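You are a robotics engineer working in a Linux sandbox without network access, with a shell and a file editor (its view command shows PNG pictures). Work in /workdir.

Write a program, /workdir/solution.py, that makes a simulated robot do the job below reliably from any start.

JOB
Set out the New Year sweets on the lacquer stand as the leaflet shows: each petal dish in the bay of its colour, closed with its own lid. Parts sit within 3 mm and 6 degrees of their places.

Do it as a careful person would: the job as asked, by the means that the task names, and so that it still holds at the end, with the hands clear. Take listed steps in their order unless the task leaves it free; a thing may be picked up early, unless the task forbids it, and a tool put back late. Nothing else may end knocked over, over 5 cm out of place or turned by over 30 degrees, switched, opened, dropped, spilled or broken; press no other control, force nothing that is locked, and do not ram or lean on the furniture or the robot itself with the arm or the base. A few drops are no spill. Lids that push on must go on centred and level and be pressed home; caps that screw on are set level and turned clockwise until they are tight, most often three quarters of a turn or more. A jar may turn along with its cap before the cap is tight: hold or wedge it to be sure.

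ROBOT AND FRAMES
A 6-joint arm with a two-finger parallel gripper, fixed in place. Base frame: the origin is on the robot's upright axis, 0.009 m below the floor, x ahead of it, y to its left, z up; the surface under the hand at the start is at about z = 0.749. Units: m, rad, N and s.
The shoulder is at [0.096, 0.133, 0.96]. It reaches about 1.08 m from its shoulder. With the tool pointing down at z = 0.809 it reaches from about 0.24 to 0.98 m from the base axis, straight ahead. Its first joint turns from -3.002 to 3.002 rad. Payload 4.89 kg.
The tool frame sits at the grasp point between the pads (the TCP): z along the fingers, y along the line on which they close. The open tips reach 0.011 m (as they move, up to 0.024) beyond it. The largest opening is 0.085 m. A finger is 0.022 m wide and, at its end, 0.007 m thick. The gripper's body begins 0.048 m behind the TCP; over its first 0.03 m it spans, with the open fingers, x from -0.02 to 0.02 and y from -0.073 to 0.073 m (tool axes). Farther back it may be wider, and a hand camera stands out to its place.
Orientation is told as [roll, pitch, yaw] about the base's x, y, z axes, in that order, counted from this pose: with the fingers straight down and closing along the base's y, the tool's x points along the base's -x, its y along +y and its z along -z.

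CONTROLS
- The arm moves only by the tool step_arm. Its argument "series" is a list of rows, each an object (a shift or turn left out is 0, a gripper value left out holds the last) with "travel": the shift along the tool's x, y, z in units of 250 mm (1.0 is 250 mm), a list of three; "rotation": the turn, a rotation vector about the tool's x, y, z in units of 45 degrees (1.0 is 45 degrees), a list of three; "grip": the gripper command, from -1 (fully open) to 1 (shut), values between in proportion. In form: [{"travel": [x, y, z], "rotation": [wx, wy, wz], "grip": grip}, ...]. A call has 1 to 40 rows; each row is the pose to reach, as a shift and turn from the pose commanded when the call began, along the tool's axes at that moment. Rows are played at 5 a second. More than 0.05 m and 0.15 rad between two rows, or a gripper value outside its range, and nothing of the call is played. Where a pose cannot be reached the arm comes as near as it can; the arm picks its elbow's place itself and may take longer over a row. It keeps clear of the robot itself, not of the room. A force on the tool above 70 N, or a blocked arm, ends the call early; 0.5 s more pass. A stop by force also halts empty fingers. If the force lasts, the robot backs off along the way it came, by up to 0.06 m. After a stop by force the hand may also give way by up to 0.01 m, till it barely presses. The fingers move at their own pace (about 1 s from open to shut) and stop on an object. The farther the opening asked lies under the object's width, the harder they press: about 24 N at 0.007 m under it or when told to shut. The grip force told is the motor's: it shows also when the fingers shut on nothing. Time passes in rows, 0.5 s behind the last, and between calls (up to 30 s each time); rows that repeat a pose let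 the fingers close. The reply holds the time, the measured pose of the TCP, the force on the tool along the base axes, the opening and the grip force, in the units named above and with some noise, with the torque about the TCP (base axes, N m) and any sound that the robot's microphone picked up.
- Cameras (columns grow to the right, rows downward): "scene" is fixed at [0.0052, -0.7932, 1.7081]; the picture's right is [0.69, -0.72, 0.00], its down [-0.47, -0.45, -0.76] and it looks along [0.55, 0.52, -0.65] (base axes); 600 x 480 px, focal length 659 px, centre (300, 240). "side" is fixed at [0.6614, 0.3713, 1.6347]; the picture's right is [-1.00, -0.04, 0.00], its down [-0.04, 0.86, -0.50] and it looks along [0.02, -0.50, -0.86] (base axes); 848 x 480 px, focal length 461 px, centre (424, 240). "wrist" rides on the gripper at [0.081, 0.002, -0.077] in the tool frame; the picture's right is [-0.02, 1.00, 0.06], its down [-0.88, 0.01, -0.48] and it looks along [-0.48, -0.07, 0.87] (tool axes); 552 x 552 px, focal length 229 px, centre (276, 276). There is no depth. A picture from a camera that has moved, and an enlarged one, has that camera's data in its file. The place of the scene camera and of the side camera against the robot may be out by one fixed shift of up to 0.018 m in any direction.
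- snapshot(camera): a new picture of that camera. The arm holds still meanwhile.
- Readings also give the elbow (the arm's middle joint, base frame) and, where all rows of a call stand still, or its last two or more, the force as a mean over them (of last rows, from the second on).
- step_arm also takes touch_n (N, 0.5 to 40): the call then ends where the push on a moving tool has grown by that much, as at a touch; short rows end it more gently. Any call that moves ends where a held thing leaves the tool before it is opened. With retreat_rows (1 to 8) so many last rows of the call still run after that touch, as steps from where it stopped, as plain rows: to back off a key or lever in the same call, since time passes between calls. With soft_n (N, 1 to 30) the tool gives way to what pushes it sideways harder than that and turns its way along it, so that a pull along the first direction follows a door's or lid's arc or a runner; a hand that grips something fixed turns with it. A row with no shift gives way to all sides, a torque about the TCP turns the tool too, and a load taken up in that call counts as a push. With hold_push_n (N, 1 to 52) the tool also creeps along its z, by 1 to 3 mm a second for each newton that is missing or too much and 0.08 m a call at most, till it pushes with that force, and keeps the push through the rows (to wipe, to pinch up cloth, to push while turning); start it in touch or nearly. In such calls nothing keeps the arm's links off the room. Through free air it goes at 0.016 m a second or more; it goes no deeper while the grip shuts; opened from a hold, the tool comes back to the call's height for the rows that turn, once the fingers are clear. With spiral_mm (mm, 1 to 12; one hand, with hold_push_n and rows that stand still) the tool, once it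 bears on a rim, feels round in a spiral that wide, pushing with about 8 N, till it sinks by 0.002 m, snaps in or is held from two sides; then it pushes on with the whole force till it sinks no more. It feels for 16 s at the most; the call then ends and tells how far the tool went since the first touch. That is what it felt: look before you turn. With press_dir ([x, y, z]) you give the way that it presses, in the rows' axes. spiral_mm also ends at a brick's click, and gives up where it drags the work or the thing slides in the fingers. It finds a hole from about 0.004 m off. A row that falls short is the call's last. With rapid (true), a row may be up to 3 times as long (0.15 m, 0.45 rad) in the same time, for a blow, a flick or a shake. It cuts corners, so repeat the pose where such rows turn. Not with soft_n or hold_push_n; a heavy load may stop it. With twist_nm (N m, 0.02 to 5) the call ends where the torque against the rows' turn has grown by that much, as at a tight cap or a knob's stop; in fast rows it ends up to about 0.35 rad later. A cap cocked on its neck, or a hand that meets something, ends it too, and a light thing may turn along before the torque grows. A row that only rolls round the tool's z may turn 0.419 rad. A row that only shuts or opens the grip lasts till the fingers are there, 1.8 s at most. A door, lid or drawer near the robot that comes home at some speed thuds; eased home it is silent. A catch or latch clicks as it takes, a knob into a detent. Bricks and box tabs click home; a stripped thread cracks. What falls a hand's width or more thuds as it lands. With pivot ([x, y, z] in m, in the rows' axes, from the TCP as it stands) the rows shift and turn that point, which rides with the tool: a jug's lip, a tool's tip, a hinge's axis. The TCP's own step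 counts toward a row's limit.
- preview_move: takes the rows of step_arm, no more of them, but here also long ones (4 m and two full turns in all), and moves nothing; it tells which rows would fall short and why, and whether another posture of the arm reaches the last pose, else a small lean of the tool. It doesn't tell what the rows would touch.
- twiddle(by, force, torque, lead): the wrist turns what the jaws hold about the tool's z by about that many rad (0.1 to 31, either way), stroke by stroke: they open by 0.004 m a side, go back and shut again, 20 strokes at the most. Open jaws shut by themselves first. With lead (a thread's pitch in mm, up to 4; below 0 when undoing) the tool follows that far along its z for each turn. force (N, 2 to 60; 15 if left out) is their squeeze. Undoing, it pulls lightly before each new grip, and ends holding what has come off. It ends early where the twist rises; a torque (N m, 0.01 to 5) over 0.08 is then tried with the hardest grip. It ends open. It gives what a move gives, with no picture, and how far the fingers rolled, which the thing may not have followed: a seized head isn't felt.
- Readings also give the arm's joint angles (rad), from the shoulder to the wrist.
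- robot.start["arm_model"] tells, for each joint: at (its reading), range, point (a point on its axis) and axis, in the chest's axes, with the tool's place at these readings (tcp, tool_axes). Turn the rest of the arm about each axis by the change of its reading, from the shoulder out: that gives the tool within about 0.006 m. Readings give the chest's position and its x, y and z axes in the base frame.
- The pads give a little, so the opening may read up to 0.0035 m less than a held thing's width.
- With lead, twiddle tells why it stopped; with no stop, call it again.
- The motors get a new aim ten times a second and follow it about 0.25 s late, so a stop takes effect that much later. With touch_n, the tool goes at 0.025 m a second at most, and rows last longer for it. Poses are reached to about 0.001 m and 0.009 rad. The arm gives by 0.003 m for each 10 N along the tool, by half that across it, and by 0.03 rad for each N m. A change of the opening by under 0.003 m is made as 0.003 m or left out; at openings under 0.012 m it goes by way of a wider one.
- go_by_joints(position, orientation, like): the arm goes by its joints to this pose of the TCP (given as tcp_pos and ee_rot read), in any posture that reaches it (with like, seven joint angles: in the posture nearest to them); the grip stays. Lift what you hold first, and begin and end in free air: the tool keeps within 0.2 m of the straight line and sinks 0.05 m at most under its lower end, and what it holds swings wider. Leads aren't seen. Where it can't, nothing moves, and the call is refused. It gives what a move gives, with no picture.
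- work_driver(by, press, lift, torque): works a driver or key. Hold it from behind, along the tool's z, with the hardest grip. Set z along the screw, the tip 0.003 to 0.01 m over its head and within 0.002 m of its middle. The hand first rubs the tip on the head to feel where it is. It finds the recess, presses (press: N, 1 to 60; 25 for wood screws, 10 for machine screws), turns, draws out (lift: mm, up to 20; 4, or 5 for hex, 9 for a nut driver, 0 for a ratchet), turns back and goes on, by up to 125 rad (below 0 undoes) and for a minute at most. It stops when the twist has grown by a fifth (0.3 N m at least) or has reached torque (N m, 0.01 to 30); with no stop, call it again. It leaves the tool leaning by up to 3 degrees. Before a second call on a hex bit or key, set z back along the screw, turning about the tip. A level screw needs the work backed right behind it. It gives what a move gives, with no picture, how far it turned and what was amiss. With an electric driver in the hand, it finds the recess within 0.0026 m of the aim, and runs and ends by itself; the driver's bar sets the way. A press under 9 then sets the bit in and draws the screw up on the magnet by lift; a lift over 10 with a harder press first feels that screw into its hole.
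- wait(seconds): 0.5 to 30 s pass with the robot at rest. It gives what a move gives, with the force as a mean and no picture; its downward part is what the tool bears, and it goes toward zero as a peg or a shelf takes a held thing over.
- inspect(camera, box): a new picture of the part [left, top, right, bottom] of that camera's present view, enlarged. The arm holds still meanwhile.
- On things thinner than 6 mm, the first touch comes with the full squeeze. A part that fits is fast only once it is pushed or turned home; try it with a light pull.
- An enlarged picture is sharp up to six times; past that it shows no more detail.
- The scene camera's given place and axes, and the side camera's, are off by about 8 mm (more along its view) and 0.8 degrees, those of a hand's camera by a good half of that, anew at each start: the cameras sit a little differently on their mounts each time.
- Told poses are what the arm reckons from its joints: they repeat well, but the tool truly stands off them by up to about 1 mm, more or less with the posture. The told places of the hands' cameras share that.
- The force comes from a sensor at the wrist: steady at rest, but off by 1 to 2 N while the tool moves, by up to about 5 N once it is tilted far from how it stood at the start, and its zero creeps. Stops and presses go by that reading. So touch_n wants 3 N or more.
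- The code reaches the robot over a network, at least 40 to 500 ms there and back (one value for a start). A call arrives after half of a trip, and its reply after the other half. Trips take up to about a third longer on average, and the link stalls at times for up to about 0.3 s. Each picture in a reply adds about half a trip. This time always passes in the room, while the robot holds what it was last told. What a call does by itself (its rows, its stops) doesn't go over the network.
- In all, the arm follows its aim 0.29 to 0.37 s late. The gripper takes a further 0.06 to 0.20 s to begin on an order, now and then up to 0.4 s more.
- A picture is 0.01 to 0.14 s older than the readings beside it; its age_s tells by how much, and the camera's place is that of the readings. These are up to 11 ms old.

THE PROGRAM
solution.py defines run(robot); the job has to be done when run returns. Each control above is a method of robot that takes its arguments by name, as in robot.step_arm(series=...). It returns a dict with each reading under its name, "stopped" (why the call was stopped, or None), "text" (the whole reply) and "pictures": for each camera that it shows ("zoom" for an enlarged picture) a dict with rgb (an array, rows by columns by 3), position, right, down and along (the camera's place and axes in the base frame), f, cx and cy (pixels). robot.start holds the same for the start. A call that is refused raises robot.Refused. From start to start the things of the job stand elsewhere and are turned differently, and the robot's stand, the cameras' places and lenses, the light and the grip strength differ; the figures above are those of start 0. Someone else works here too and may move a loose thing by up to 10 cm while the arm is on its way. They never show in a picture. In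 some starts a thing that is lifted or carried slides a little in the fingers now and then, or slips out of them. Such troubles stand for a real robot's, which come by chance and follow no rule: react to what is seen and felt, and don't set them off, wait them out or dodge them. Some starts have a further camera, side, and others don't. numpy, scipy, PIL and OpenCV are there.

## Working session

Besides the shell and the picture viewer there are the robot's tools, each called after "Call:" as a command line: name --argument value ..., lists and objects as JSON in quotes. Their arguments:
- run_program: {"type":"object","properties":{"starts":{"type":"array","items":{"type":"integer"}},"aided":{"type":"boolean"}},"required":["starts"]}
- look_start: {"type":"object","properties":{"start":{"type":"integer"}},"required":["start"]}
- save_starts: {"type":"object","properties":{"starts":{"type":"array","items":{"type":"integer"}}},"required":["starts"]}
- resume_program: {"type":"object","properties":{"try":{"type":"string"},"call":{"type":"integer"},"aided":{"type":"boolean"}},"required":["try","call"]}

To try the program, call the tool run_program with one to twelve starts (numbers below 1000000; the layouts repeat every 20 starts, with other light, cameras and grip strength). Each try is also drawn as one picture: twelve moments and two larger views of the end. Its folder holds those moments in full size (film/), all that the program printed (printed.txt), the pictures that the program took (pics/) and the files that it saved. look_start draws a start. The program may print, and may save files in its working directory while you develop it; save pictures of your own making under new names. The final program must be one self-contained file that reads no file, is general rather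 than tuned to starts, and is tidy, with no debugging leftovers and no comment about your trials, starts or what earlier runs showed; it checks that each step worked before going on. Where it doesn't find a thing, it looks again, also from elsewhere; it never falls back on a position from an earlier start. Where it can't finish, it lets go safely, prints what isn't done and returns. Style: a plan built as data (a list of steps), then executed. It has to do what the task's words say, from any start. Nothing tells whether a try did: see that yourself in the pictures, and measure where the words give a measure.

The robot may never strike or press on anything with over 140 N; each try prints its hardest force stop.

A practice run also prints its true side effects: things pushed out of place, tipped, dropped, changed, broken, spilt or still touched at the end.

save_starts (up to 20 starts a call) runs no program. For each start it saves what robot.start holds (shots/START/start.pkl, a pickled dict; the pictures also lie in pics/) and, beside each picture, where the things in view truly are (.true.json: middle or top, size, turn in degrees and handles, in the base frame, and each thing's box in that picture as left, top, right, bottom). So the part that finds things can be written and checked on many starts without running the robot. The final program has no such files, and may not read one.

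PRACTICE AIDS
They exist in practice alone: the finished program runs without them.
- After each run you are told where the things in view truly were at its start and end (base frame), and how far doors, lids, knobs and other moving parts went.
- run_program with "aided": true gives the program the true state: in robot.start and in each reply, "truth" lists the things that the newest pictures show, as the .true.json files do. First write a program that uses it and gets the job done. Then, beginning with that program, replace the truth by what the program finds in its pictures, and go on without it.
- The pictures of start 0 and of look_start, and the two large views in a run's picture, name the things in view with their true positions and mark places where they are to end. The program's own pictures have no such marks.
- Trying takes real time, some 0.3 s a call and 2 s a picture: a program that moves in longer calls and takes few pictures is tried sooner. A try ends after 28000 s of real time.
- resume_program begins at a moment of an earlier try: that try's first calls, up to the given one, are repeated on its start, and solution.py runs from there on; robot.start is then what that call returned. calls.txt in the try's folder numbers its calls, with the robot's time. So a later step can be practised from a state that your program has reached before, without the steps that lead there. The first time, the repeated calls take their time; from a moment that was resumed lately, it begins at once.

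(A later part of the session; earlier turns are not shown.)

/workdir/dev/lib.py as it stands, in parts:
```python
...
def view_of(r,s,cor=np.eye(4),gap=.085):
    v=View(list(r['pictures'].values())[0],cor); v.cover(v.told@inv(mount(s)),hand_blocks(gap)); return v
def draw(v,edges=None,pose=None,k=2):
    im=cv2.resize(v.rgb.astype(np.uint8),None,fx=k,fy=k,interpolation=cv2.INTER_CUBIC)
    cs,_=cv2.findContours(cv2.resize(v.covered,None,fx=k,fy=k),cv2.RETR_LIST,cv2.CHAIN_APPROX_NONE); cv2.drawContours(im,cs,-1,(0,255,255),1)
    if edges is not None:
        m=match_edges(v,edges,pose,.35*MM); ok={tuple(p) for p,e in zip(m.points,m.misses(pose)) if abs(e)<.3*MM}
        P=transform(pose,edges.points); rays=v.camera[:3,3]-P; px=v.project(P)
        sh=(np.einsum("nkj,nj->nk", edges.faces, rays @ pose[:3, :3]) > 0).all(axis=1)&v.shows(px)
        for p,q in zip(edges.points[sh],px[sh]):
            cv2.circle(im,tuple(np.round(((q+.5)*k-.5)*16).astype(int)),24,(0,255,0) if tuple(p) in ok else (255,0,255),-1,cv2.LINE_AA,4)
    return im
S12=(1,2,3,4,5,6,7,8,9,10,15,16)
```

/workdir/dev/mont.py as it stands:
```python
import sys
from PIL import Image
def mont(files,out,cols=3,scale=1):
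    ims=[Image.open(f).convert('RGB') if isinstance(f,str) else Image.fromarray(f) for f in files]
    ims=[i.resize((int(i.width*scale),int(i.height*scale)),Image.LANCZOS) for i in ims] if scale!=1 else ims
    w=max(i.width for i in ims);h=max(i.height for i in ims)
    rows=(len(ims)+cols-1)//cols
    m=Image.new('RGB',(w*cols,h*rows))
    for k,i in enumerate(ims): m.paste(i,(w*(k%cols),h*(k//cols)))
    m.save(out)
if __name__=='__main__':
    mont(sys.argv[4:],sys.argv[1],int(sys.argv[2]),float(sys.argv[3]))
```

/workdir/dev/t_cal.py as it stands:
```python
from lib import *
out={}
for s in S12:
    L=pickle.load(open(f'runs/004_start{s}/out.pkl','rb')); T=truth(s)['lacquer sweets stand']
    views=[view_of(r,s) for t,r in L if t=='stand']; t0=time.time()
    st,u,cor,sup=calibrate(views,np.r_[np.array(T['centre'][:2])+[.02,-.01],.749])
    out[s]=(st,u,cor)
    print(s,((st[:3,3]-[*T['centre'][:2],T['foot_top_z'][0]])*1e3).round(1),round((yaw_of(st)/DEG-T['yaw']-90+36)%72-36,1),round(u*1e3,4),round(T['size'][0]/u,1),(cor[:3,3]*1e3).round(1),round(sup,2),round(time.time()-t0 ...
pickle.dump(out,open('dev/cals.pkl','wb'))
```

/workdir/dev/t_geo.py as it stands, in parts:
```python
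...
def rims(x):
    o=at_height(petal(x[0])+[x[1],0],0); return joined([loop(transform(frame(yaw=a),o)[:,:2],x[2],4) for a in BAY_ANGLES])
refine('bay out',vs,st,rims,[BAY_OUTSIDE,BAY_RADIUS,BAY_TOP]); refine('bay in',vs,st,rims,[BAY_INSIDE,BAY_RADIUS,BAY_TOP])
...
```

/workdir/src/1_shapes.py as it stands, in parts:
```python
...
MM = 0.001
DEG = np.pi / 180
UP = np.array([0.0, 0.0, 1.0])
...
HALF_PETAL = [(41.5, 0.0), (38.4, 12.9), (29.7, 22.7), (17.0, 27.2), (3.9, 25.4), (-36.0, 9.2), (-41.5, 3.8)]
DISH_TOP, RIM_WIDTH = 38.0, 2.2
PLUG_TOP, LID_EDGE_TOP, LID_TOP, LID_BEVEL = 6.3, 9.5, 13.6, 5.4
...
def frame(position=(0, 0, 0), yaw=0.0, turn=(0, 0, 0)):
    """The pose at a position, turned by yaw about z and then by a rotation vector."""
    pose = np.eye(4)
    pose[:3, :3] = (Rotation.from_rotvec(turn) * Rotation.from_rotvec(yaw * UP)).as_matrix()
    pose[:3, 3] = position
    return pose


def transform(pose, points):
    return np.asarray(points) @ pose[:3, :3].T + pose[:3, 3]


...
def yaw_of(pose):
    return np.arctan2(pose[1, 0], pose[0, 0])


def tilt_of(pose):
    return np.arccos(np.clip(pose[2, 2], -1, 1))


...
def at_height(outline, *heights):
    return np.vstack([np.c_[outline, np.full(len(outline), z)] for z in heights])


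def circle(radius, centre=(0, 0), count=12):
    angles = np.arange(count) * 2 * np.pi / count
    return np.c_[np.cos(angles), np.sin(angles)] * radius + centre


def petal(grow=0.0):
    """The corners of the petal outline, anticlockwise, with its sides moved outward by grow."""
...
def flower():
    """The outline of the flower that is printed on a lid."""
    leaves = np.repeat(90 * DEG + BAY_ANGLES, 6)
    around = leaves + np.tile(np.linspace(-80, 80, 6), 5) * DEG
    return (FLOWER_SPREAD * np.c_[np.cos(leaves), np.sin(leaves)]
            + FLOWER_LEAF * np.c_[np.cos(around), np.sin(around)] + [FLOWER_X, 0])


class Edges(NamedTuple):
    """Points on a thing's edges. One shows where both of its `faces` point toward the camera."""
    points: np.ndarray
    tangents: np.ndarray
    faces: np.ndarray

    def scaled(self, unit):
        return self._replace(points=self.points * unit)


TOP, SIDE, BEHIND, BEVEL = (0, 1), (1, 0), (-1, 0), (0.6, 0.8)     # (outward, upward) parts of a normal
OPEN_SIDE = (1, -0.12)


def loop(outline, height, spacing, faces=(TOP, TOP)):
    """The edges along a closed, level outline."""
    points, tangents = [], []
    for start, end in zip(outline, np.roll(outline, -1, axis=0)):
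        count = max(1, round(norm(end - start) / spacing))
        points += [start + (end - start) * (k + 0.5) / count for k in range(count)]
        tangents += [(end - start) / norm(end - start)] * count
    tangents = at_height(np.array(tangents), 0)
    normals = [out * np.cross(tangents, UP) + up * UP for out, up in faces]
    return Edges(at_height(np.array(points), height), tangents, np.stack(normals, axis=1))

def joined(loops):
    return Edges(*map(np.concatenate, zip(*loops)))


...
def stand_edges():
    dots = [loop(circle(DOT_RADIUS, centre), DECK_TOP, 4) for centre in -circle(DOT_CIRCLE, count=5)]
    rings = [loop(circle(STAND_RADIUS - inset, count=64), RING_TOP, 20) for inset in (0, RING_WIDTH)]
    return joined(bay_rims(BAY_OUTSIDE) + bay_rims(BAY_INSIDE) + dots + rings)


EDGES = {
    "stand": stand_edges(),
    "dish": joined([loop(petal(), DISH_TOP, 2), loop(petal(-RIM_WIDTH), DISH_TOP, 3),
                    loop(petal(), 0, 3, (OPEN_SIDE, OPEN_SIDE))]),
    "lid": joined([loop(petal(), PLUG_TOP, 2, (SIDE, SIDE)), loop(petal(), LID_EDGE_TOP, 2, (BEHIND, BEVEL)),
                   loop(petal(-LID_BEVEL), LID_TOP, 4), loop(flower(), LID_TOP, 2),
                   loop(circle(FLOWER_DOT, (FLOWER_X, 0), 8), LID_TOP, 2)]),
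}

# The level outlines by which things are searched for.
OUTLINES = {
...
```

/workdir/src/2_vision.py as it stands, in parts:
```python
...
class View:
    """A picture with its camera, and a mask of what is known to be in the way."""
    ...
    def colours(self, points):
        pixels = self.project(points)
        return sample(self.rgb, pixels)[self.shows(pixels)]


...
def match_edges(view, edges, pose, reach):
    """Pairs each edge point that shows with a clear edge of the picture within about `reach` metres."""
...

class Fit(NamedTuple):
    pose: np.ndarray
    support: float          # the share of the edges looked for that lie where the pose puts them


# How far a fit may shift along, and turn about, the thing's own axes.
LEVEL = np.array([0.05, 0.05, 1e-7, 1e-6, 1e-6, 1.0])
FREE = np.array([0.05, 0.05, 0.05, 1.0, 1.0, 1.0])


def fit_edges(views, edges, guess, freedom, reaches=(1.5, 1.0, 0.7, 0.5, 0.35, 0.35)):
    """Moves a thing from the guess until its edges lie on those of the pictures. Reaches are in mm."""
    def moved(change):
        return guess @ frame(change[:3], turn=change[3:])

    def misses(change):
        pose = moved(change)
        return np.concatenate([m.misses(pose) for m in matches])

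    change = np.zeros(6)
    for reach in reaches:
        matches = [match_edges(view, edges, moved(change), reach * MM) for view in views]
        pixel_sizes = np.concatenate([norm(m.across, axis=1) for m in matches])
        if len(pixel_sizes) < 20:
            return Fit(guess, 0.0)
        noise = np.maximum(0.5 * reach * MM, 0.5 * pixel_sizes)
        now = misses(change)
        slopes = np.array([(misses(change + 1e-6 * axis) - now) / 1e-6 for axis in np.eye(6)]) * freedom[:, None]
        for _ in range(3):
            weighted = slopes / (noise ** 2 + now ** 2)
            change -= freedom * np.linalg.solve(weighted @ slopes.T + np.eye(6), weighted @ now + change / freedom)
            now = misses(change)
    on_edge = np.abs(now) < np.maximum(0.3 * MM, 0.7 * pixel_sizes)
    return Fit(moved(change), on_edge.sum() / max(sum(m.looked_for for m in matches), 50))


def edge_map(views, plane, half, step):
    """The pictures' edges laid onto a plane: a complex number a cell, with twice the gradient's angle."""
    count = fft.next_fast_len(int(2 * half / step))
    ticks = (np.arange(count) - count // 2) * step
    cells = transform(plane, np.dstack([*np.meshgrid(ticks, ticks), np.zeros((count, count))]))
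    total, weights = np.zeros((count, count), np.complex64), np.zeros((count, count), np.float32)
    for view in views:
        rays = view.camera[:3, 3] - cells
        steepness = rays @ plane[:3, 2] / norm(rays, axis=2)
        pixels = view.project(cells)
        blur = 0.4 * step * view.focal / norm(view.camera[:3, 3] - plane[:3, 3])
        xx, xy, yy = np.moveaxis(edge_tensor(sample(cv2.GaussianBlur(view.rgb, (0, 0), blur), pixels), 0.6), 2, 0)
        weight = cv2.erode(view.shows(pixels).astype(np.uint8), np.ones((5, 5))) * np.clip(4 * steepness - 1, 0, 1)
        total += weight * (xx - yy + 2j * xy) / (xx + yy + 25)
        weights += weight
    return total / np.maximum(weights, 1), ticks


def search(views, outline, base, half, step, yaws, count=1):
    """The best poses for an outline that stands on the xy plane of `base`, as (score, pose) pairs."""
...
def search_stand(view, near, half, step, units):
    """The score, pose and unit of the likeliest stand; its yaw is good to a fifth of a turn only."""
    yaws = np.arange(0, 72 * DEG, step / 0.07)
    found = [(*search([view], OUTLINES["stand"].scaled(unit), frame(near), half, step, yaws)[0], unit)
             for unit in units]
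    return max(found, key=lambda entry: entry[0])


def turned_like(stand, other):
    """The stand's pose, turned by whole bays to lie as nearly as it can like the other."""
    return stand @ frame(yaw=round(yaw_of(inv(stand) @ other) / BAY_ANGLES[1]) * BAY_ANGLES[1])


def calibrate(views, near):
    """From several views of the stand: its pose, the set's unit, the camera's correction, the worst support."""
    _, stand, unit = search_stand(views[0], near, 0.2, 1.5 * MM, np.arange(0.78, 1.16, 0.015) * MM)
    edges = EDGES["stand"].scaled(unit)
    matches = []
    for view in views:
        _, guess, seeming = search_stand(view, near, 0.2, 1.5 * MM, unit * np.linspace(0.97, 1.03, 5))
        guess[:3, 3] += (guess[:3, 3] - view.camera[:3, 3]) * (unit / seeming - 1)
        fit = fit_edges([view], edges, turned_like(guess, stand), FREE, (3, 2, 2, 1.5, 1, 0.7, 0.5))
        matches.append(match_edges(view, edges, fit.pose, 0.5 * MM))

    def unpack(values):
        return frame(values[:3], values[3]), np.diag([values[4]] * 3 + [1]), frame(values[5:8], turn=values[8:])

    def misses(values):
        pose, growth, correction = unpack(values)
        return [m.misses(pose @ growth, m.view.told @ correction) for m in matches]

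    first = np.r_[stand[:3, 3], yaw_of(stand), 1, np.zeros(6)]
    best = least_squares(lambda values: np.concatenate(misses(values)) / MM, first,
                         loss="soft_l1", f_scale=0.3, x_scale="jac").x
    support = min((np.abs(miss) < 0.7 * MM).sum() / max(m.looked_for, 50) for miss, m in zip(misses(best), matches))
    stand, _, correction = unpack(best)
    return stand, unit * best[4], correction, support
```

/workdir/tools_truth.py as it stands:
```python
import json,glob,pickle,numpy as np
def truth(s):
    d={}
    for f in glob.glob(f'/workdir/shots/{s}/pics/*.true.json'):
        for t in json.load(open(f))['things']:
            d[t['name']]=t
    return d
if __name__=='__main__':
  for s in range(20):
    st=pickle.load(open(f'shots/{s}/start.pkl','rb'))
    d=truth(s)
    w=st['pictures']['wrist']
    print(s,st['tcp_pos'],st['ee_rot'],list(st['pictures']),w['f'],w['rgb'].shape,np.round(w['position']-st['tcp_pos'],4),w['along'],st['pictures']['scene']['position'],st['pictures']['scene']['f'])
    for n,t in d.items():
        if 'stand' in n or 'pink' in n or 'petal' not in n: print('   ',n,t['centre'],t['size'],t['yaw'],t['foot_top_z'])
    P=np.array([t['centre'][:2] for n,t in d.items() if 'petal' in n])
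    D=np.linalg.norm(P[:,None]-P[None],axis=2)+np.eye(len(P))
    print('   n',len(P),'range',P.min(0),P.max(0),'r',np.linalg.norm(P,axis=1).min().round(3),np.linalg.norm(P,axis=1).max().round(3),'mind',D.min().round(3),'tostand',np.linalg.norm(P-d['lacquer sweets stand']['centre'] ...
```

View /tmp/a.png

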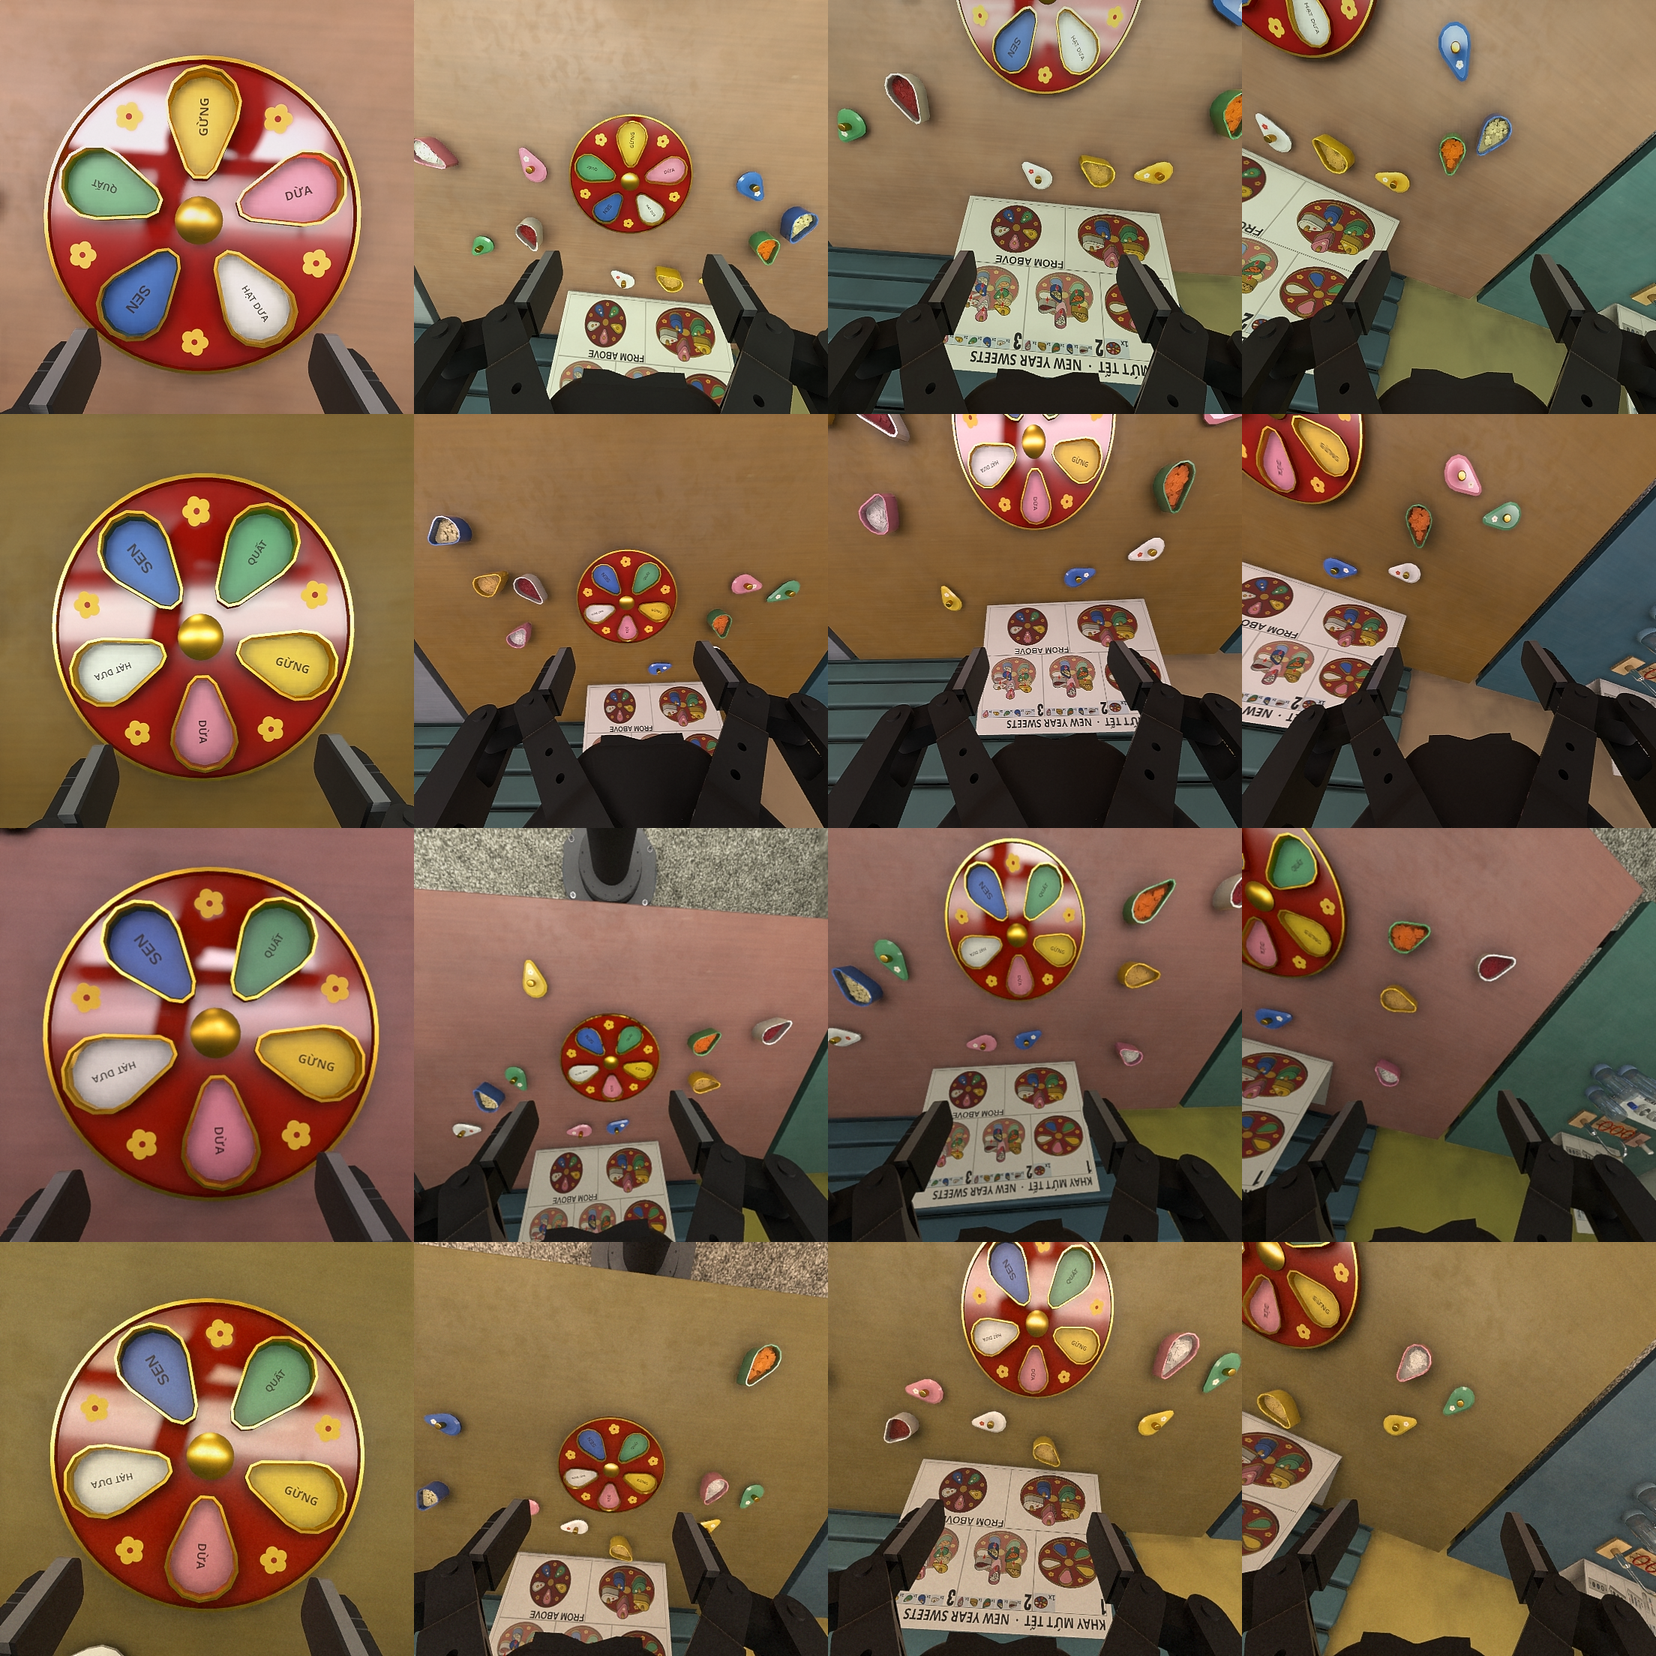

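```bash
cd /workdir; cat > dev/sub.py <<'E'
def sub(path,old,new,count=1):
    s=open(path).read()
    assert s.count(old)>=1,('missing',old[:60])
    assert count==0 or s.count(old)==count,('count',s.count(old),old[:60])
    open(path,'w').write(s.replace(old,new))
def between(path,a,b,new):
    s=open(path).read(); i=s.index(a); j=s.index(b,i) if b else len(s)
    open(path,'w').write(s[:i]+new+s[j:])
E
PYTHONPATH=dev python3 - <<'E'
from sub import *
between('src/1_shapes.py','DISH_TOP, RIM','BAY_ANGLES','''DISH_FOOT, DISH_TOP, RIM_WIDTH = 1.65, 37.8, 2.2
PLUG_TOP, LID_EDGE_TOP, LID_TOP, LID_BEVEL = 6.55, 9.8, 14.1, 5.3
KNOB_X, KNOB_RADIUS, KNOB_TOP = 7.3, 7.8, 32.0
FLOWER_X, FLOWER_TOP, FLOWER_SPREAD, FLOWER_LEAF, FLOWER_DOT = -16.35, 14.45, 3.75, 2.75, 1.4
DECK_TOP, RING_TOP, BAY_TOP = 16.5, 20.75, 27.1
STAND_RADIUS, RING_WIDTH = 137.8, 3.4
BAY_RADIUS, BAY_INSIDE, BAY_OUTSIDE = 80.45, 2.25, 4.65
DOT_CIRCLE, DOT_RADIUS, DOT_TOP = 109.3, 2.65, 17.05
''')
sub('src/1_shapes.py','centre), DECK_TOP, 4)','centre), DOT_TOP, 4)')
sub('src/1_shapes.py','loop(petal(), 0, 3,','loop(petal(), DISH_FOOT, 3,')
sub('src/1_shapes.py','loop(flower(), LID_TOP','loop(flower(), FLOWER_TOP')
sub('src/1_shapes.py','8), LID_TOP, 2)','8), FLOWER_TOP, 2)')
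between('src/2_vision.py','        guess[:3, 3] += (guess','    def unpack','''        sight = guess[:3, 3] - view.camera[:3, 3]
        guesses = [frame(sight * (unit / seeming - 1 + error)) @ turned_like(guess, stand)
                   for error in np.linspace(-0.03, 0.03, 7)]
        matches.append(match_edges(view, edges, best_fit([view], edges, guesses, FREE).pose, 0.5 * MM))

''')
sub('src/2_vision.py','def edge_map(','''def best_fit(views, edges, guesses, freedom):
    return max((fit_edges(views, edges, guess, freedom) for guess in guesses), key=lambda fit: fit.support)


def edge_map(''')
sub('dev/t_geo.py','vd[17]','vd[1]')
E
rm /tmp/a.png; python3 dev/t_geo.py | head -1;  python3 dev/t_cal.py
```

```text
[-0.12  0.02 -0.  ] 0.91 | [-0.04  0.1  -0.29] 0.96 | [0.16 0.06 0.14] 0.87 | [ 0.08 -0.09 -0.21] 0.93 | [-0.05  0.05 -0.09] 0.94 | [ 0.01 -0.05  0.  ] 0.92 | [-0.03  0.16  0.05] 0.99 | [ 0.1  -0.02 -0.  ] 0.88 | [ 0.04 -0.03  0.04] 0.91 | [0.06 0.24 0.15] 0.96 | [ 0.05 -0.14 -0.06] 1.0 | [-0.09 -0.12 -0.16] 0.99 | [ 0.05 -0.12 -0.13] 0.99 | [-0.07 -0.1   0.04] 0.99 | [-0.08  0.01  0.08] 0.99 | [-0.06 -0.02  0.07] 0.99 | 
1 [ 0.4 -0.   0.2] -0.8 1.0255 275.0 [-0.4  0.4  0.4] 0.66 3.7
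2 [ 0.2 -0.4  0.4] -0.1 1.0038 276.0 [  5.2   0.3 -10. ] 0.79 3.9
3 [-0.7 -0.4  0.2] -0.2 0.9042 275.4 [-5.   3.8  4.9] 0.7 3.8
4 [ 0.  -0.3  1.9] 0.4 0.993 276.9 [ 5.6 -0.9 -3.6] 0.63 3.6
5 [-0.2  0.3  0.6] 0.2 0.9175 274.6 [ 1.5 -0.3 -4.6] 0.66 3.7
6 [-0.3 -0.5 -0.6] -0.1 0.8987 273.7 [ 0.7  3.5 -7.5] 0.51 3.7
7 [ 0.1  0.2 -1. ] 0.4 0.9641 274.9 [2.4 1.  0.6] 0.34 3.6
8 [ 0.1  1.  -0.6] 0.1 0.9351 272.7 [1.  2.5 3.8] 0.36 3.7
9 [-1.   0.8  0.3] 0.4 0.9125 275.1 [  0.7  -1.8 -14.7] 0.91 3.8
10 [-0.3  0.6  1.1] -0.3 0.9172 274.8 [ 1.9 -1.3  2.7] 0.88 3.7
15 [0.1 0.8 1.1] -0.4 0.885 275.7 [ 3.  -3.  -0.6] 0.91 3.6
16 [ 0.6 -0.5 -0.9] 0.0 1.0301 273.7 [2.  3.3 1.3] 0.76 3.5
```

View /tmp/a.png

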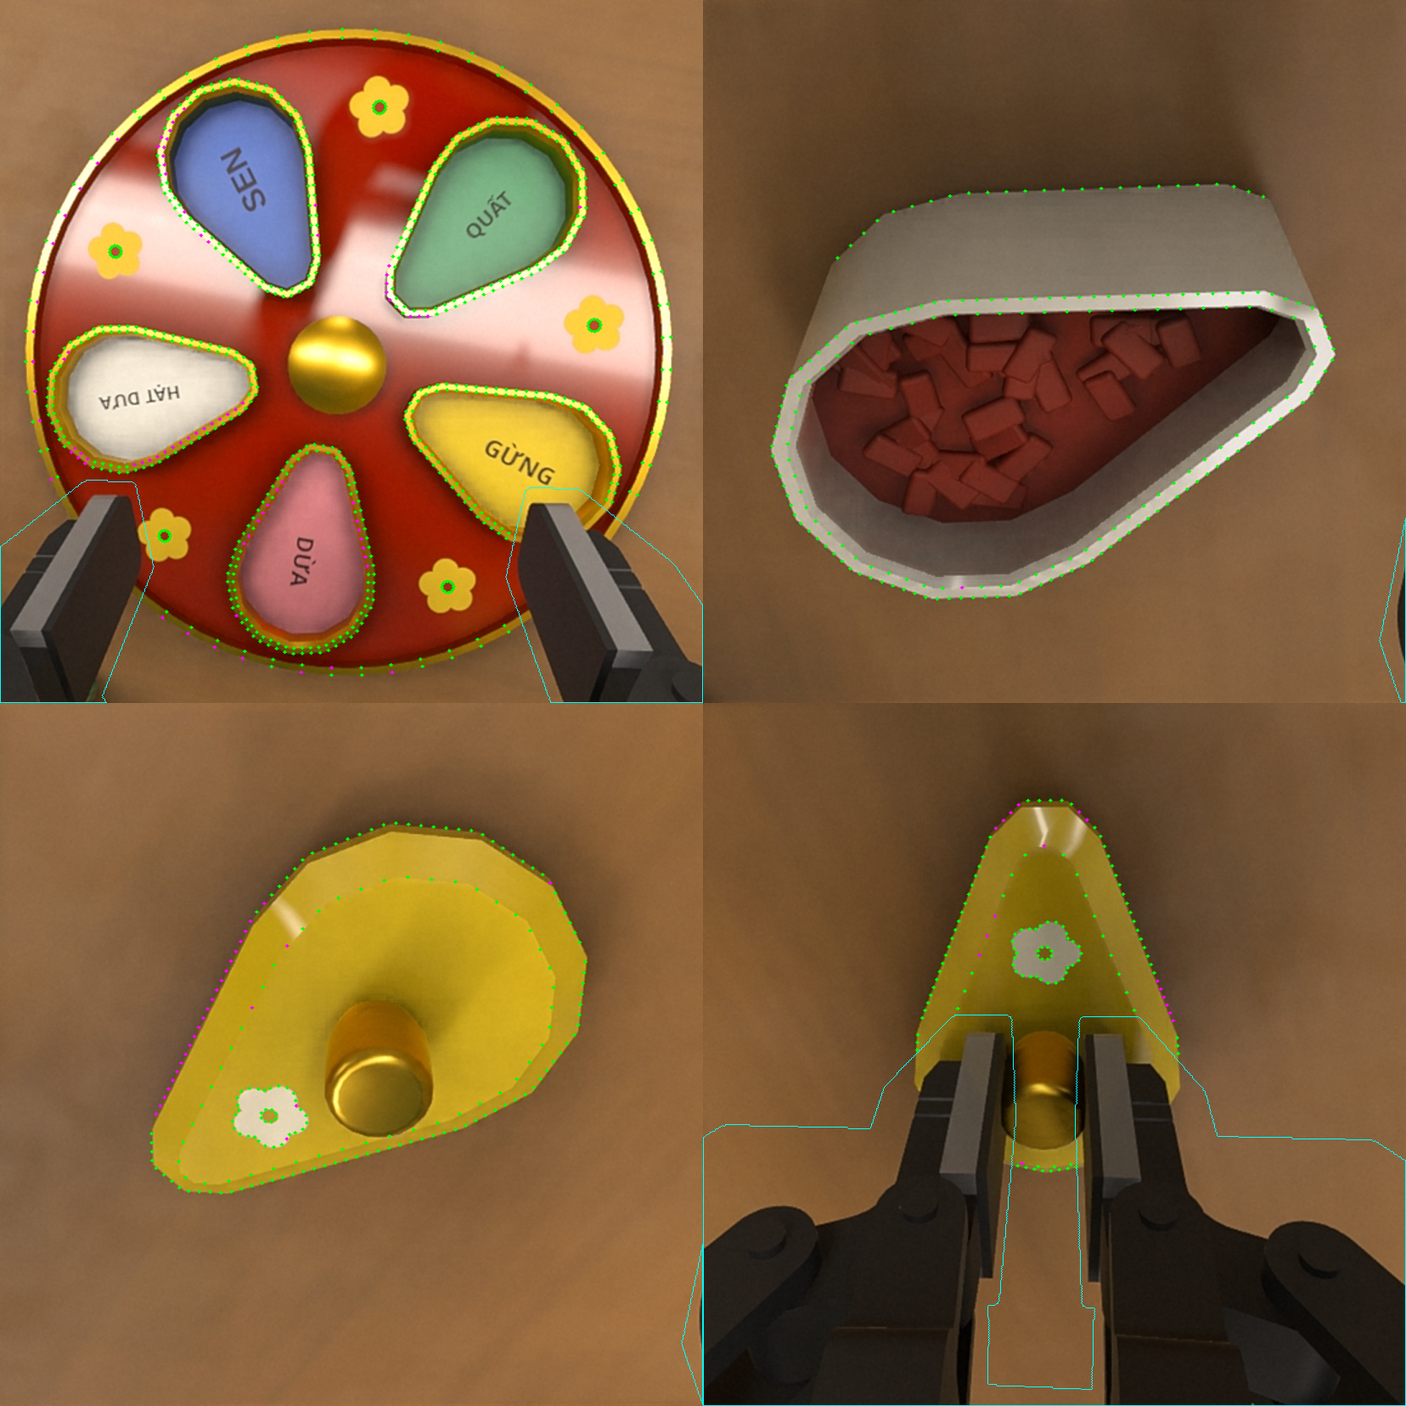

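```bash
cd /workdir; cat > dev/t_cal2.py <<'E'
from lib import *
ims=[]
for s in (7,8,6):
    L=pickle.load(open(f'runs/004_start{s}/out.pkl','rb')); T=truth(s)['lacquer sweets stand']
    views=[view_of(r,s) for t,r in L if t=='stand']; u=T['size'][0]/275.3
    P=frame([*T['centre'][:2],T['foot_top_z'][0]],(T['yaw']+90)*DEG); E=EDGES['stand'].scaled(u)
    for v in views:
        sc,g,seem=search_stand(v,P[:3,3],.2,1.5*MM,u*np.linspace(.92,1.08,17))
        sight=g[:3,3]-v.camera[:3,3]
        F=[fit_edges([v],E,frame(sight*(u/seem-1+e))@g,FREE) for e in np.linspace(-.03,.03,7)]
        f=max(F,key=lambda f:f.support); f2=fit_edges([v],E,f.pose,FREE,(2,2,2,1.5,1.5,1.5,1,1,.7,.5,.35))
        print(s,round(sc,2),round(seem/u,3),[round(float(f.support),2) for f in F],round(f2.support,2),round(tilt_of(f2.pose)/DEG,2))
        ims.append((f2.support,draw(v,E,f2.pose,1.5)))
ims.sort(key=lambda a:a[0]); mont([i for _,i in ims[:2]],'/tmp/a.png',2)
E
python3 dev/t_cal2.py
```

```text
7 0.92 1.0 [0.46, 0.48, 0.91, 0.91, 0.64, 0.61, 0.59] 0.91 0.41
7 0.84 0.96 [0.66, 0.58, 0.51, 0.47, 0.38, 0.35, 0.4] 0.96 0.53
7 0.76 0.99 [0.54, 0.86, 0.86, 0.86, 0.59, 0.59, 0.48] 0.86 0.54
7 0.9 0.99 [0.66, 0.61, 0.43, 0.67, 0.43, 0.44, 0.36] 0.69 1.46
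7 0.83 1.0 [0.59, 0.59, 0.98, 0.98, 0.98, 0.64, 0.64] 0.98 0.17
8 0.95 1.02 [0.4, 0.49, 0.62, 0.91, 0.66, 0.66, 0.6] 0.91 0.23
8 0.88 1.02 [0.4, 0.44, 0.92, 0.92, 0.5, 0.49, 0.48] 0.92 0.21
8 0.85 1.0 [0.88, 0.88, 0.88, 0.58, 0.55, 0.48, 0.42] 0.88 0.3
8 0.91 1.02 [0.36, 0.39, 0.54, 0.54, 0.46, 0.5, 0.42] 0.97 0.09
8 0.89 1.02 [0.42, 0.42, 0.47, 0.64, 0.53, 0.45, 0.47] 0.9 0.05
6 0.92 0.98 [0.51, 0.52, 0.89, 0.9, 0.89, 0.58, 0.57] 0.89 0.35
6 0.88 0.95 [0.6, 0.59, 0.51, 0.49, 0.45, 0.43, 0.43] 0.96 0.42
6 0.78 0.95 [0.87, 0.7, 0.71, 0.52, 0.49, 0.44, 0.46] 0.88 0.43
6 0.93 0.95 [0.99, 0.99, 0.67, 0.67, 0.53, 0.55, 0.55] 0.99 0.26
6 0.89 0.95 [0.97, 0.97, 0.73, 0.68, 0.54, 0.52, 0.52] 0.97 0.35
```

```bash
cd /workdir; PYTHONPATH=dev python3 - <<'E'
from sub import *
between('src/1_shapes.py','class Edges','def joined','''class Edges(NamedTuple):
    """Points on a thing's edges. One shows only where its `facing` points toward the camera."""
    points: np.ndarray
    tangents: np.ndarray
    facing: np.ndarray

    def scaled(self, unit):
        return self._replace(points=self.points * unit)


def loop(outline, height, spacing, facing=90):
    """The edges along a closed, level outline; they face outward and up by so many degrees."""
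    points, tangents = [], []
    for start, end in zip(outline, np.roll(outline, -1, axis=0)):
        count = max(1, round(norm(end - start) / spacing))
        points += [start + (end - start) * (k + 0.5) / count for k in range(count)]
        tangents += [(end - start) / norm(end - start)] * count
    tangents = at_height(np.array(tangents), 0)
    return Edges(at_height(np.array(points), height), tangents,
                 np.cos(facing * DEG) * np.cross(tangents, UP) + np.sin(facing * DEG) * UP)


''')
between('src/1_shapes.py','    "dish": joined([loop(petal(), DISH_TOP','# The level outlines','''    "dish": joined([loop(petal(), DISH_TOP, 2), loop(petal(-RIM_WIDTH), DISH_TOP, 3),
                    loop(petal(), DISH_FOOT, 3, facing=-7)]),
    "lid": joined([loop(petal(), PLUG_TOP, 2, facing=-20), loop(petal(), LID_EDGE_TOP, 2, facing=50),
                   loop(petal(-LID_BEVEL), LID_TOP, 4), loop(flower(), FLOWER_TOP, 2),
                   loop(circle(FLOWER_DOT, (FLOWER_X, 0), 8), FLOWER_TOP, 2)]),
}

''')
f='src/2_vision.py'
sub(f,'(np.einsum("nkj,nj->nk", edges.faces, rays @ pose[:3, :3]) > 0).all(axis=1)','((edges.facing @ pose[:3, :3].T * rays).sum(axis=1) > 0)')
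sub('dev/lib.py','(np.einsum("nkj,nj->nk", edges.faces, rays @ pose[:3, :3]) > 0).all(axis=1)','((edges.facing @ pose[:3, :3].T * rays).sum(axis=1) > 0)')
between(f,'class Fit(','def edge_map','''class Fit(NamedTuple):
    pose: np.ndarray
    support: float          # the share of the edges looked for that lie where the pose puts them
    slack: np.ndarray       # its columns are changes of the pose that move the edges by about a millimetre


# How far a fit may shift along, and turn about, the thing's own axes.
LEVEL = np.array([0.05, 0.05, 1e-7, 1e-6, 1e-6, 0.3])
UPRIGHT = np.array([0.05, 0.05, 0.05, 1e-6, 1e-6, 0.3])
FREE = np.array([0.05, 0.05, 0.05, 0.3, 0.3, 0.3])


def changed(pose, change):
    return pose @ frame(change[:3], turn=change[3:])


def fit_edges(views, edges, guess, freedom):
    """Moves a thing from the guess until its edges lie on the nearest ones of the pictures."""
    def misses(change):
        pose = changed(guess, change)
        return np.concatenate([m.misses(pose) for m in matches])

    change = np.zeros(6)
    for reach in np.array([2, 1.5, 1.5, 1, 0.7, 0.5, 0.35]) * MM:
        matches = [match_edges(view, edges, changed(guess, change), reach) for view in views]
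        pixel_sizes = np.concatenate([norm(m.across, axis=1) for m in matches])
        if len(pixel_sizes) < 20:
            return Fit(guess, 0.0, np.zeros((6, 6)))
        noise = 0.5 * np.maximum(reach, pixel_sizes)
        now = misses(change)
        slopes = np.array([(misses(change + 1e-6 * axis) - now) / 1e-6 for axis in np.eye(6)]) * freedom[:, None]
        for _ in range(3):
            weighted = slopes / (noise ** 2 + now ** 2)
            change -= freedom * np.linalg.solve(weighted @ slopes.T + np.eye(6), weighted @ now + change / freedom)
            now = misses(change)
    on_edge = np.abs(now) < np.maximum(0.3 * MM, 0.7 * pixel_sizes)
    stiffness = slopes @ slopes.T / (len(now) * MM ** 2) + np.eye(6)
    return Fit(changed(guess, change), on_edge.sum() / max(sum(m.looked_for for m in matches), 60),
               freedom[:, None] * np.linalg.cholesky(inv(stiffness)))


def best_fit(views, edges, guesses, freedom, hops=12):
    """The best fit from several guesses. Small hops free it where it has caught on a neighbouring edge."""
    best = max((fit_edges(views, edges, guess, freedom) for guess in guesses), key=lambda fit: fit.support)
    for hop in np.random.default_rng(0).normal(0, 0.8, (hops, 6)):
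        if best.support > 0.92:
            break
        fit = fit_edges(views, edges, changed(best.pose, best.slack @ hop), freedom)
        if fit.support > best.support:
            best = fit
    return best


''')
sub(f,'''        total += weight * (xx - yy + 2j * xy) / (xx + yy + 25)''','''        total += weight * (xx - yy + 2j * xy) / (xx + yy + cv2.GaussianBlur(xx + yy, (0, 0), 2) + 20)''')
between(f,'def calibrate(',None,'''def calibrate(views, near):
    """From several views of the stand: its pose, the set's unit, the camera's correction, the worst support."""
    _, stand, unit = search_stand(views[0], near, 0.24, 1.5 * MM, np.arange(0.76, 1.18, 0.015) * MM)
    edges = EDGES["stand"].scaled(unit)
    matches = []
    for view in views:
        _, guess, seeming = search_stand(view, stand[:3, 3], 0.18, 1.2 * MM, unit * np.linspace(0.96, 1.04, 9))
        sight = guess[:3, 3] - view.camera[:3, 3]
        guesses = [frame(sight * (unit / seeming - 1 + error)) @ turned_like(guess, stand) for error in (-0.02, 0, 0.02)]
        fit = best_fit([view], edges, [best_fit([view], edges, guesses, UPRIGHT).pose], FREE)
        matches.append(match_edges(view, edges, fit.pose, 0.5 * MM))

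    def unpack(values):
        return frame(values[:3], values[3]), np.diag([values[4]] * 3 + [1]), frame(values[5:8], turn=values[8:])

    def misses(values):
        pose, growth, correction = unpack(values)
        return [m.misses(pose @ growth, m.view.told @ correction) for m in matches]

    first = np.r_[stand[:3, 3], yaw_of(stand), 1, np.zeros(6)]
    best = least_squares(lambda values: np.concatenate(misses(values)) / MM, first,
                         loss="soft_l1", f_scale=0.3, x_scale="jac").x
    support = min((np.abs(miss) < 0.7 * MM).sum() / max(m.looked_for, 60) for miss, m in zip(misses(best), matches))
    stand, _, correction = unpack(best)
    return stand, unit * best[4], correction, support


''')
E
python3 dev/t_cal.py
```

```text
1 [ 0.5 -0.  -0. ] -0.7 1.0247 275.2 [-0.5 -0.1  0.7] 0.89 7.2
2 [ 0.2 -0.4  0.6] -0.1 1.004 275.9 [  5.3   0.4 -10.1] 0.92 6.8
3 [-0.7 -0.4  0.7] -0.2 0.9015 276.2 [-5.   3.5  5.2] 0.91 8.5
4 [ 0.  -0.3  1.6] 0.3 0.9935 276.8 [ 5.8 -1.  -3.6] 0.87 8.3
5 [-0.   0.3  0.2] 0.0 0.9195 274.1 [ 1.4 -0.1 -4.7] 0.92 8.0
6 [-0.3 -0.3  0.8] -0.1 0.8916 275.9 [ 0.5  3.2 -6.4] 0.89 7.9
7 [-0.   0.4  1. ] -0.1 0.964 274.9 [ 1.5  2.4 -1. ] 0.9 7.9
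8 [-0.3  0.8  1. ] 0.2 0.9246 275.8 [0.5 1.5 5.2] 0.91 8.4
9 [-1.   0.8  0.3] 0.4 0.9125 275.1 [  0.7  -1.8 -14.7] 0.91 8.5
10 [-0.3  0.6  1.1] -0.3 0.9172 274.7 [ 1.9 -1.2  2.7] 0.89 8.1
15 [0.1 0.8 1.1] -0.4 0.885 275.7 [ 3.  -3.  -0.6] 0.91 7.7
16 [ 0.6 -0.4 -0.2] -0.1 1.0281 274.3 [2.4 3.2 1.2] 0.91 8.3
```

```bash
cd /workdir; cat > dev/t_sur.py <<'E'
from lib import *
cals=pickle.load(open('dev/cals.pkl','rb'))
for s in S12:
    L=pickle.load(open(f'runs/004_start{s}/out.pkl','rb')); T=truth(s); st,u,cor=cals[s]
    views=[view_of(r,s,cor) for t,r in L if t=='survey']; t0=time.time()
    for kind in ('dish','lid'):
        F=search(views,OUTLINES[kind].scaled(u),frame(st[:3,3]),.62,2*MM,np.arange(0,360,5)*DEG,14)
        row=[]
        for sc,p in F:
            if norm(p[:2,3]-st[:2,3])<.13: continue
            f=fit_edges(views,EDGES[kind].scaled(u),p,LEVEL)
            n=min(T,key=lambda n:norm(p[:2,3]-T[n]['centre'][:2])); d=norm(f.pose[:2,3]-T[n]['centre'][:2])*1e3
            dy=(yaw_of(f.pose)/DEG-T[n]['yaw']+180)%360-180
            row.append(f"{sc:.2f}/{f.support:.2f}"+(f"[{d:.0f},{dy:.0f}]" if kind in n and d<20 else 'o' if d<30 else 'x'))
        print(s,kind,' '.join(row[:8]))
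print(time.time()-t0)
for s in range(20):
    P=pickle.load(open(f'shots/{s}/start.pkl','rb'))['pictures']; T=truth(s)['lacquer sweets stand']; t0=time.time()
    sc,p,u=search_stand(View(P['scene']),(.55,0,.749),.9,4*MM,np.arange(.8,1.15,.03)*MM)
    print(s,round(sc,2),round(norm(p[:2,3]-T['centre'][:2])*1e3),end=' | ')
print(time.time()-t0)
E
python3 dev/t_sur.py
cat > dev/t_close.py <<'E'
from lib import *
cals=pickle.load(open('dev/cals.pkl','rb')); COL=('pink','yellow','green','blue','white')
feat={}
def pts(kind):
    if kind=='dish': return dict(rim=loop(petal(-1.1),DISH_TOP,3).points,wall=loop(petal(),DISH_TOP-8,3,-12))
    return dict(top=loop(petal(-3),12,3).points)
R=[]
for s in S12:
    L=pickle.load(open(f'runs/004_start{s}/out.pkl','rb')); T=truth(s); st,u,cor=cals[s]
    sv=[view_of(r,s,cor) for t,r in L if t=='survey']
    for n,r in L:
        if 'petal' not in n: continue
        c,_,kind=n.split(); v=view_of(r,s,cor,.068 if kind=='dish' else .051)
        g=frame([T[n]['centre'][0]+.004,T[n]['centre'][1]-.003,st[2,3]],T[n]['yaw']*DEG+.03)
        o={}
        for k in ('dish','lid'):
            (sc,p),=search([v],OUTLINES[k].scaled(u),g,.075,1*MM,np.arange(0,360,3)*DEG)
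            o[k]=(sc,best_fit([v],EDGES[k].scaled(u),[p],LEVEL))
        sc,f=o[kind]; f2=fit_edges([v],EDGES[kind].scaled(u),f.pose,FREE)
        R.append((kind=='dish',sc,f.support,f2.support,o['dish' if kind=='lid' else 'lid'][1].support,norm(f.pose[:2,3]-T[n]['centre'][:2])*1e3,abs((yaw_of(f.pose)/DEG-T[n]['yaw']+180)%360-180),(f2.pose-f.pose)[2,3]*1e3,tilt_of(f2.pose)/DEG))
        for k,P in pts(kind).items():
            for nm,vs in (('close',[v]),('survey',sv)):
                C=[]
                for w in vs:
                    if k=='wall':
                        W=transform(f.pose,P.points*u); W=W[(P.facing@f.pose[:3,:3].T*(w.camera[:3,3]-W)).sum(1)>0]
                    else: W=transform(f.pose,P*u)
                    if len(W): C.append(w.colours(W))
                C=np.vstack(C); feat.setdefault((k,nm,c),[]).append(np.median(C/C.sum(1,keepdims=True),0))
R=np.array(R)
for k in (1,0): print(np.percentile(R[R[:,0]==k][:,1:],[0,10,50,90,100],axis=0).round(2))
for k in sorted(feat):
    F=np.array(feat[k]); print(k,F.mean(0).round(3),F.std(0).round(3))
E
python3 dev/t_close.py
```

```text
1 dish 0.54/0.47[1,1] 0.54/0.54[2,2] 0.53/0.61[1,-1] 0.48/0.38[2,1] 0.48/0.60[1,0] 0.36/0.25x 0.34/0.23o 0.30/0.28x
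1 lid 0.62/0.66[1,1] 0.62/0.63[1,0] 0.60/0.65[1,-1] 0.53/0.60[1,-0] 0.50/0.59[1,-0] 0.36/0.20x 0.35/0.29o 0.34/0.28o
2 dish 0.57/0.55[1,1] 0.53/0.45[3,-2] 0.48/0.52[3,-8] 0.48/0.60[0,-0] 0.46/0.52[2,2] 0.35/0.32o 0.34/0.29x 0.32/0.26o
2 lid 0.65/0.73[1,-0] 0.65/0.70[1,-0] 0.63/0.68[1,0] 0.55/0.70[0,0] 0.53/0.58[0,0] 0.35/0.32o 0.32/0.31o 0.31/0.25o
3 dish 0.58/0.59[0,-1] 0.52/0.56[2,1] 0.49/0.55[3,1] 0.49/0.53[2,2] 0.49/0.61[2,1] 0.35/0.32x 0.34/0.28x 0.34/0.24x
3 lid 0.65/0.72[1,-1] 0.63/0.72[1,0] 0.63/0.67[2,1] 0.56/0.65[1,-0] 0.55/0.70[1,0] 0.37/0.30x 0.35/0.37o 0.34/0.27x
4 dish 0.56/0.45[2,-1] 0.48/0.50[2,-2] 0.48/0.46[5,3] 0.46/0.44[3,5] 0.46/0.51[2,-1] 0.40/0.43x 0.34/0.27o 0.34/0.24o
4 lid 0.67/0.62[1,0] 0.63/0.56[0,1] 0.60/0.72[2,1] 0.56/0.63[2,-0] 0.52/0.69[1,-0] 0.41/0.43x 0.39/0.43o 0.33/0.25o
5 dish 0.52/0.51[3,2] 0.51/0.53[3,-0] 0.50/0.49[2,-1] 0.50/0.62[1,-1] 0.46/0.60[1,-4] 0.34/0.31o 0.32/0.28x 0.30/0.24o
5 lid 0.65/0.69[0,0] 0.64/0.68[1,0] 0.60/0.73[1,-0] 0.56/0.56[1,-0] 0.56/0.63[1,-0] 0.34/0.36o 0.31/0.24o 0.29/0.38o
6 dish 0.54/0.53[2,-1] 0.52/0.48[2,0] 0.50/0.60[1,1] 0.50/0.60[1,0] 0.47/0.62[1,-0] 0.35/0.25o 0.35/0.31x 0.33/0.35o
6 lid 0.68/0.72[1,0] 0.66/0.75[1,-1] 0.66/0.71[1,0] 0.55/0.69[1,-1] 0.54/0.63[0,0] 0.38/0.30o 0.34/0.37o 0.34/0.31o
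7 dish 0.56/0.55[3,-2] 0.56/0.51[1,-1] 0.52/0.41[4,-0] 0.50/0.70[1,-0] 0.49/0.58[2,-1] 0.36/0.26o 0.35/0.36x 0.32/0.23o
7 lid 0.66/0.71[1,-0] 0.65/0.75[1,1] 0.63/0.68[1,0] 0.59/0.70[1,-0] 0.54/0.64[1,0] 0.36/0.31o 0.35/0.26x 0.34/0.32o
8 dish 0.55/0.53[4,1] 0.52/0.53[3,-1] 0.48/0.47[2,3] 0.47/0.51[0,1] 0.45/0.47[2,-2] 0.33/0.25x 0.33/0.23o 0.31/0.24x
8 lid 0.64/0.71[0,0] 0.59/0.64[1,-0] 0.56/0.66[1,-1] 0.54/0.60[0,-0] 0.48/0.57[1,-0] 0.32/0.35o 0.29/0.37o 0.28/0.23x
9 dish 0.53/0.51[4,-3] 0.53/0.52[2,-2] 0.52/0.55[0,3] 0.50/0.56[2,0] 0.47/0.58[2,0] 0.33/0.25o 0.31/0.27o 0.30/0.27o
9 lid 0.68/0.66[1,0] 0.65/0.76[1,-0] 0.63/0.72[2,0] 0.60/0.70[1,-1] 0.56/0.66[2,0] 0.37/0.37o 0.36/0.39o 0.35/0.37o
10 dish 0.54/0.53[1,0] 0.53/0.46[3,0] 0.52/0.50[3,4] 0.51/0.47[2,-2] 0.47/0.55[3,-0] 0.33/0.35x 0.32/0.23x 0.30/0.31x
10 lid 0.63/0.65[1,0] 0.61/0.69[1,0] 0.56/0.63[1,0] 0.55/0.65[1,1] 0.47/0.66[1,-0] 0.34/0.32o 0.34/0.35o 0.32/0.28o
15 dish 0.54/0.55[2,-0] 0.53/0.54[1,-0] 0.51/0.61[2,-0] 0.47/0.49[1,5] 0.45/0.56[1,4] 0.38/0.25o 0.37/0.33x 0.32/0.30x
15 lid 0.66/0.70[1,0] 0.63/0.71[1,0] 0.63/0.70[1,-0] 0.52/0.58[0,-0] 0.52/0.76[0,-0] 0.37/0.26x 0.35/0.40o 0.35/0.36o
16 dish 0.56/0.49[3,0] 0.56/0.51[1,4] 0.51/0.66[1,-0] 0.48/0.69[0,-0] 0.48/0.58[1,-1] 0.32/0.37x 0.32/0.33x 0.31/0.32x
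16 lid 0.66/0.74[0,0] 0.66/0.67[0,0] 0.63/0.61[1,-0] 0.56/0.67[1,0] 0.55/0.55[1,0] 0.44/0.35o 0.44/0.40o 0.32/0.21x
2.095608711242676
0 0.46 23 | 1 0.45 3 | 2 0.47 16 | 3 0.51 8 | 4 0.53 6 | 5 0.56 12 | 6 0.53 23 | 7 0.52 9 | 8 0.48 9 | 9 0.45 18 | 10 0.48 7 | 11 0.46 30 | 12 0.51 5 | 13 0.53 13 | 14 0.44 11 | 15 0.51 28 | 16 0.42 13 | 17 0.49 22 | 18 0.47 11 | 19 0.46 49 | 1.120863914489746Traceback (most recent call last):
  File "/workdir/dev/t_close.py", line 29, in <module>
    C=np.vstack(C); feat.setdefault((k,nm,c),[]).append(np.median(C/C.sum(1,keepdims=True),0))
    return _nx.concatenate(arrs, 0, dtype=dtype, casting=casting)
           ~~~~~~~~~~~~~~~^^^^^^^^^^^^^^^^^^^^^^^^^^^^^^^^^^^^^^^
ValueError: need at least one array to concatenate
```

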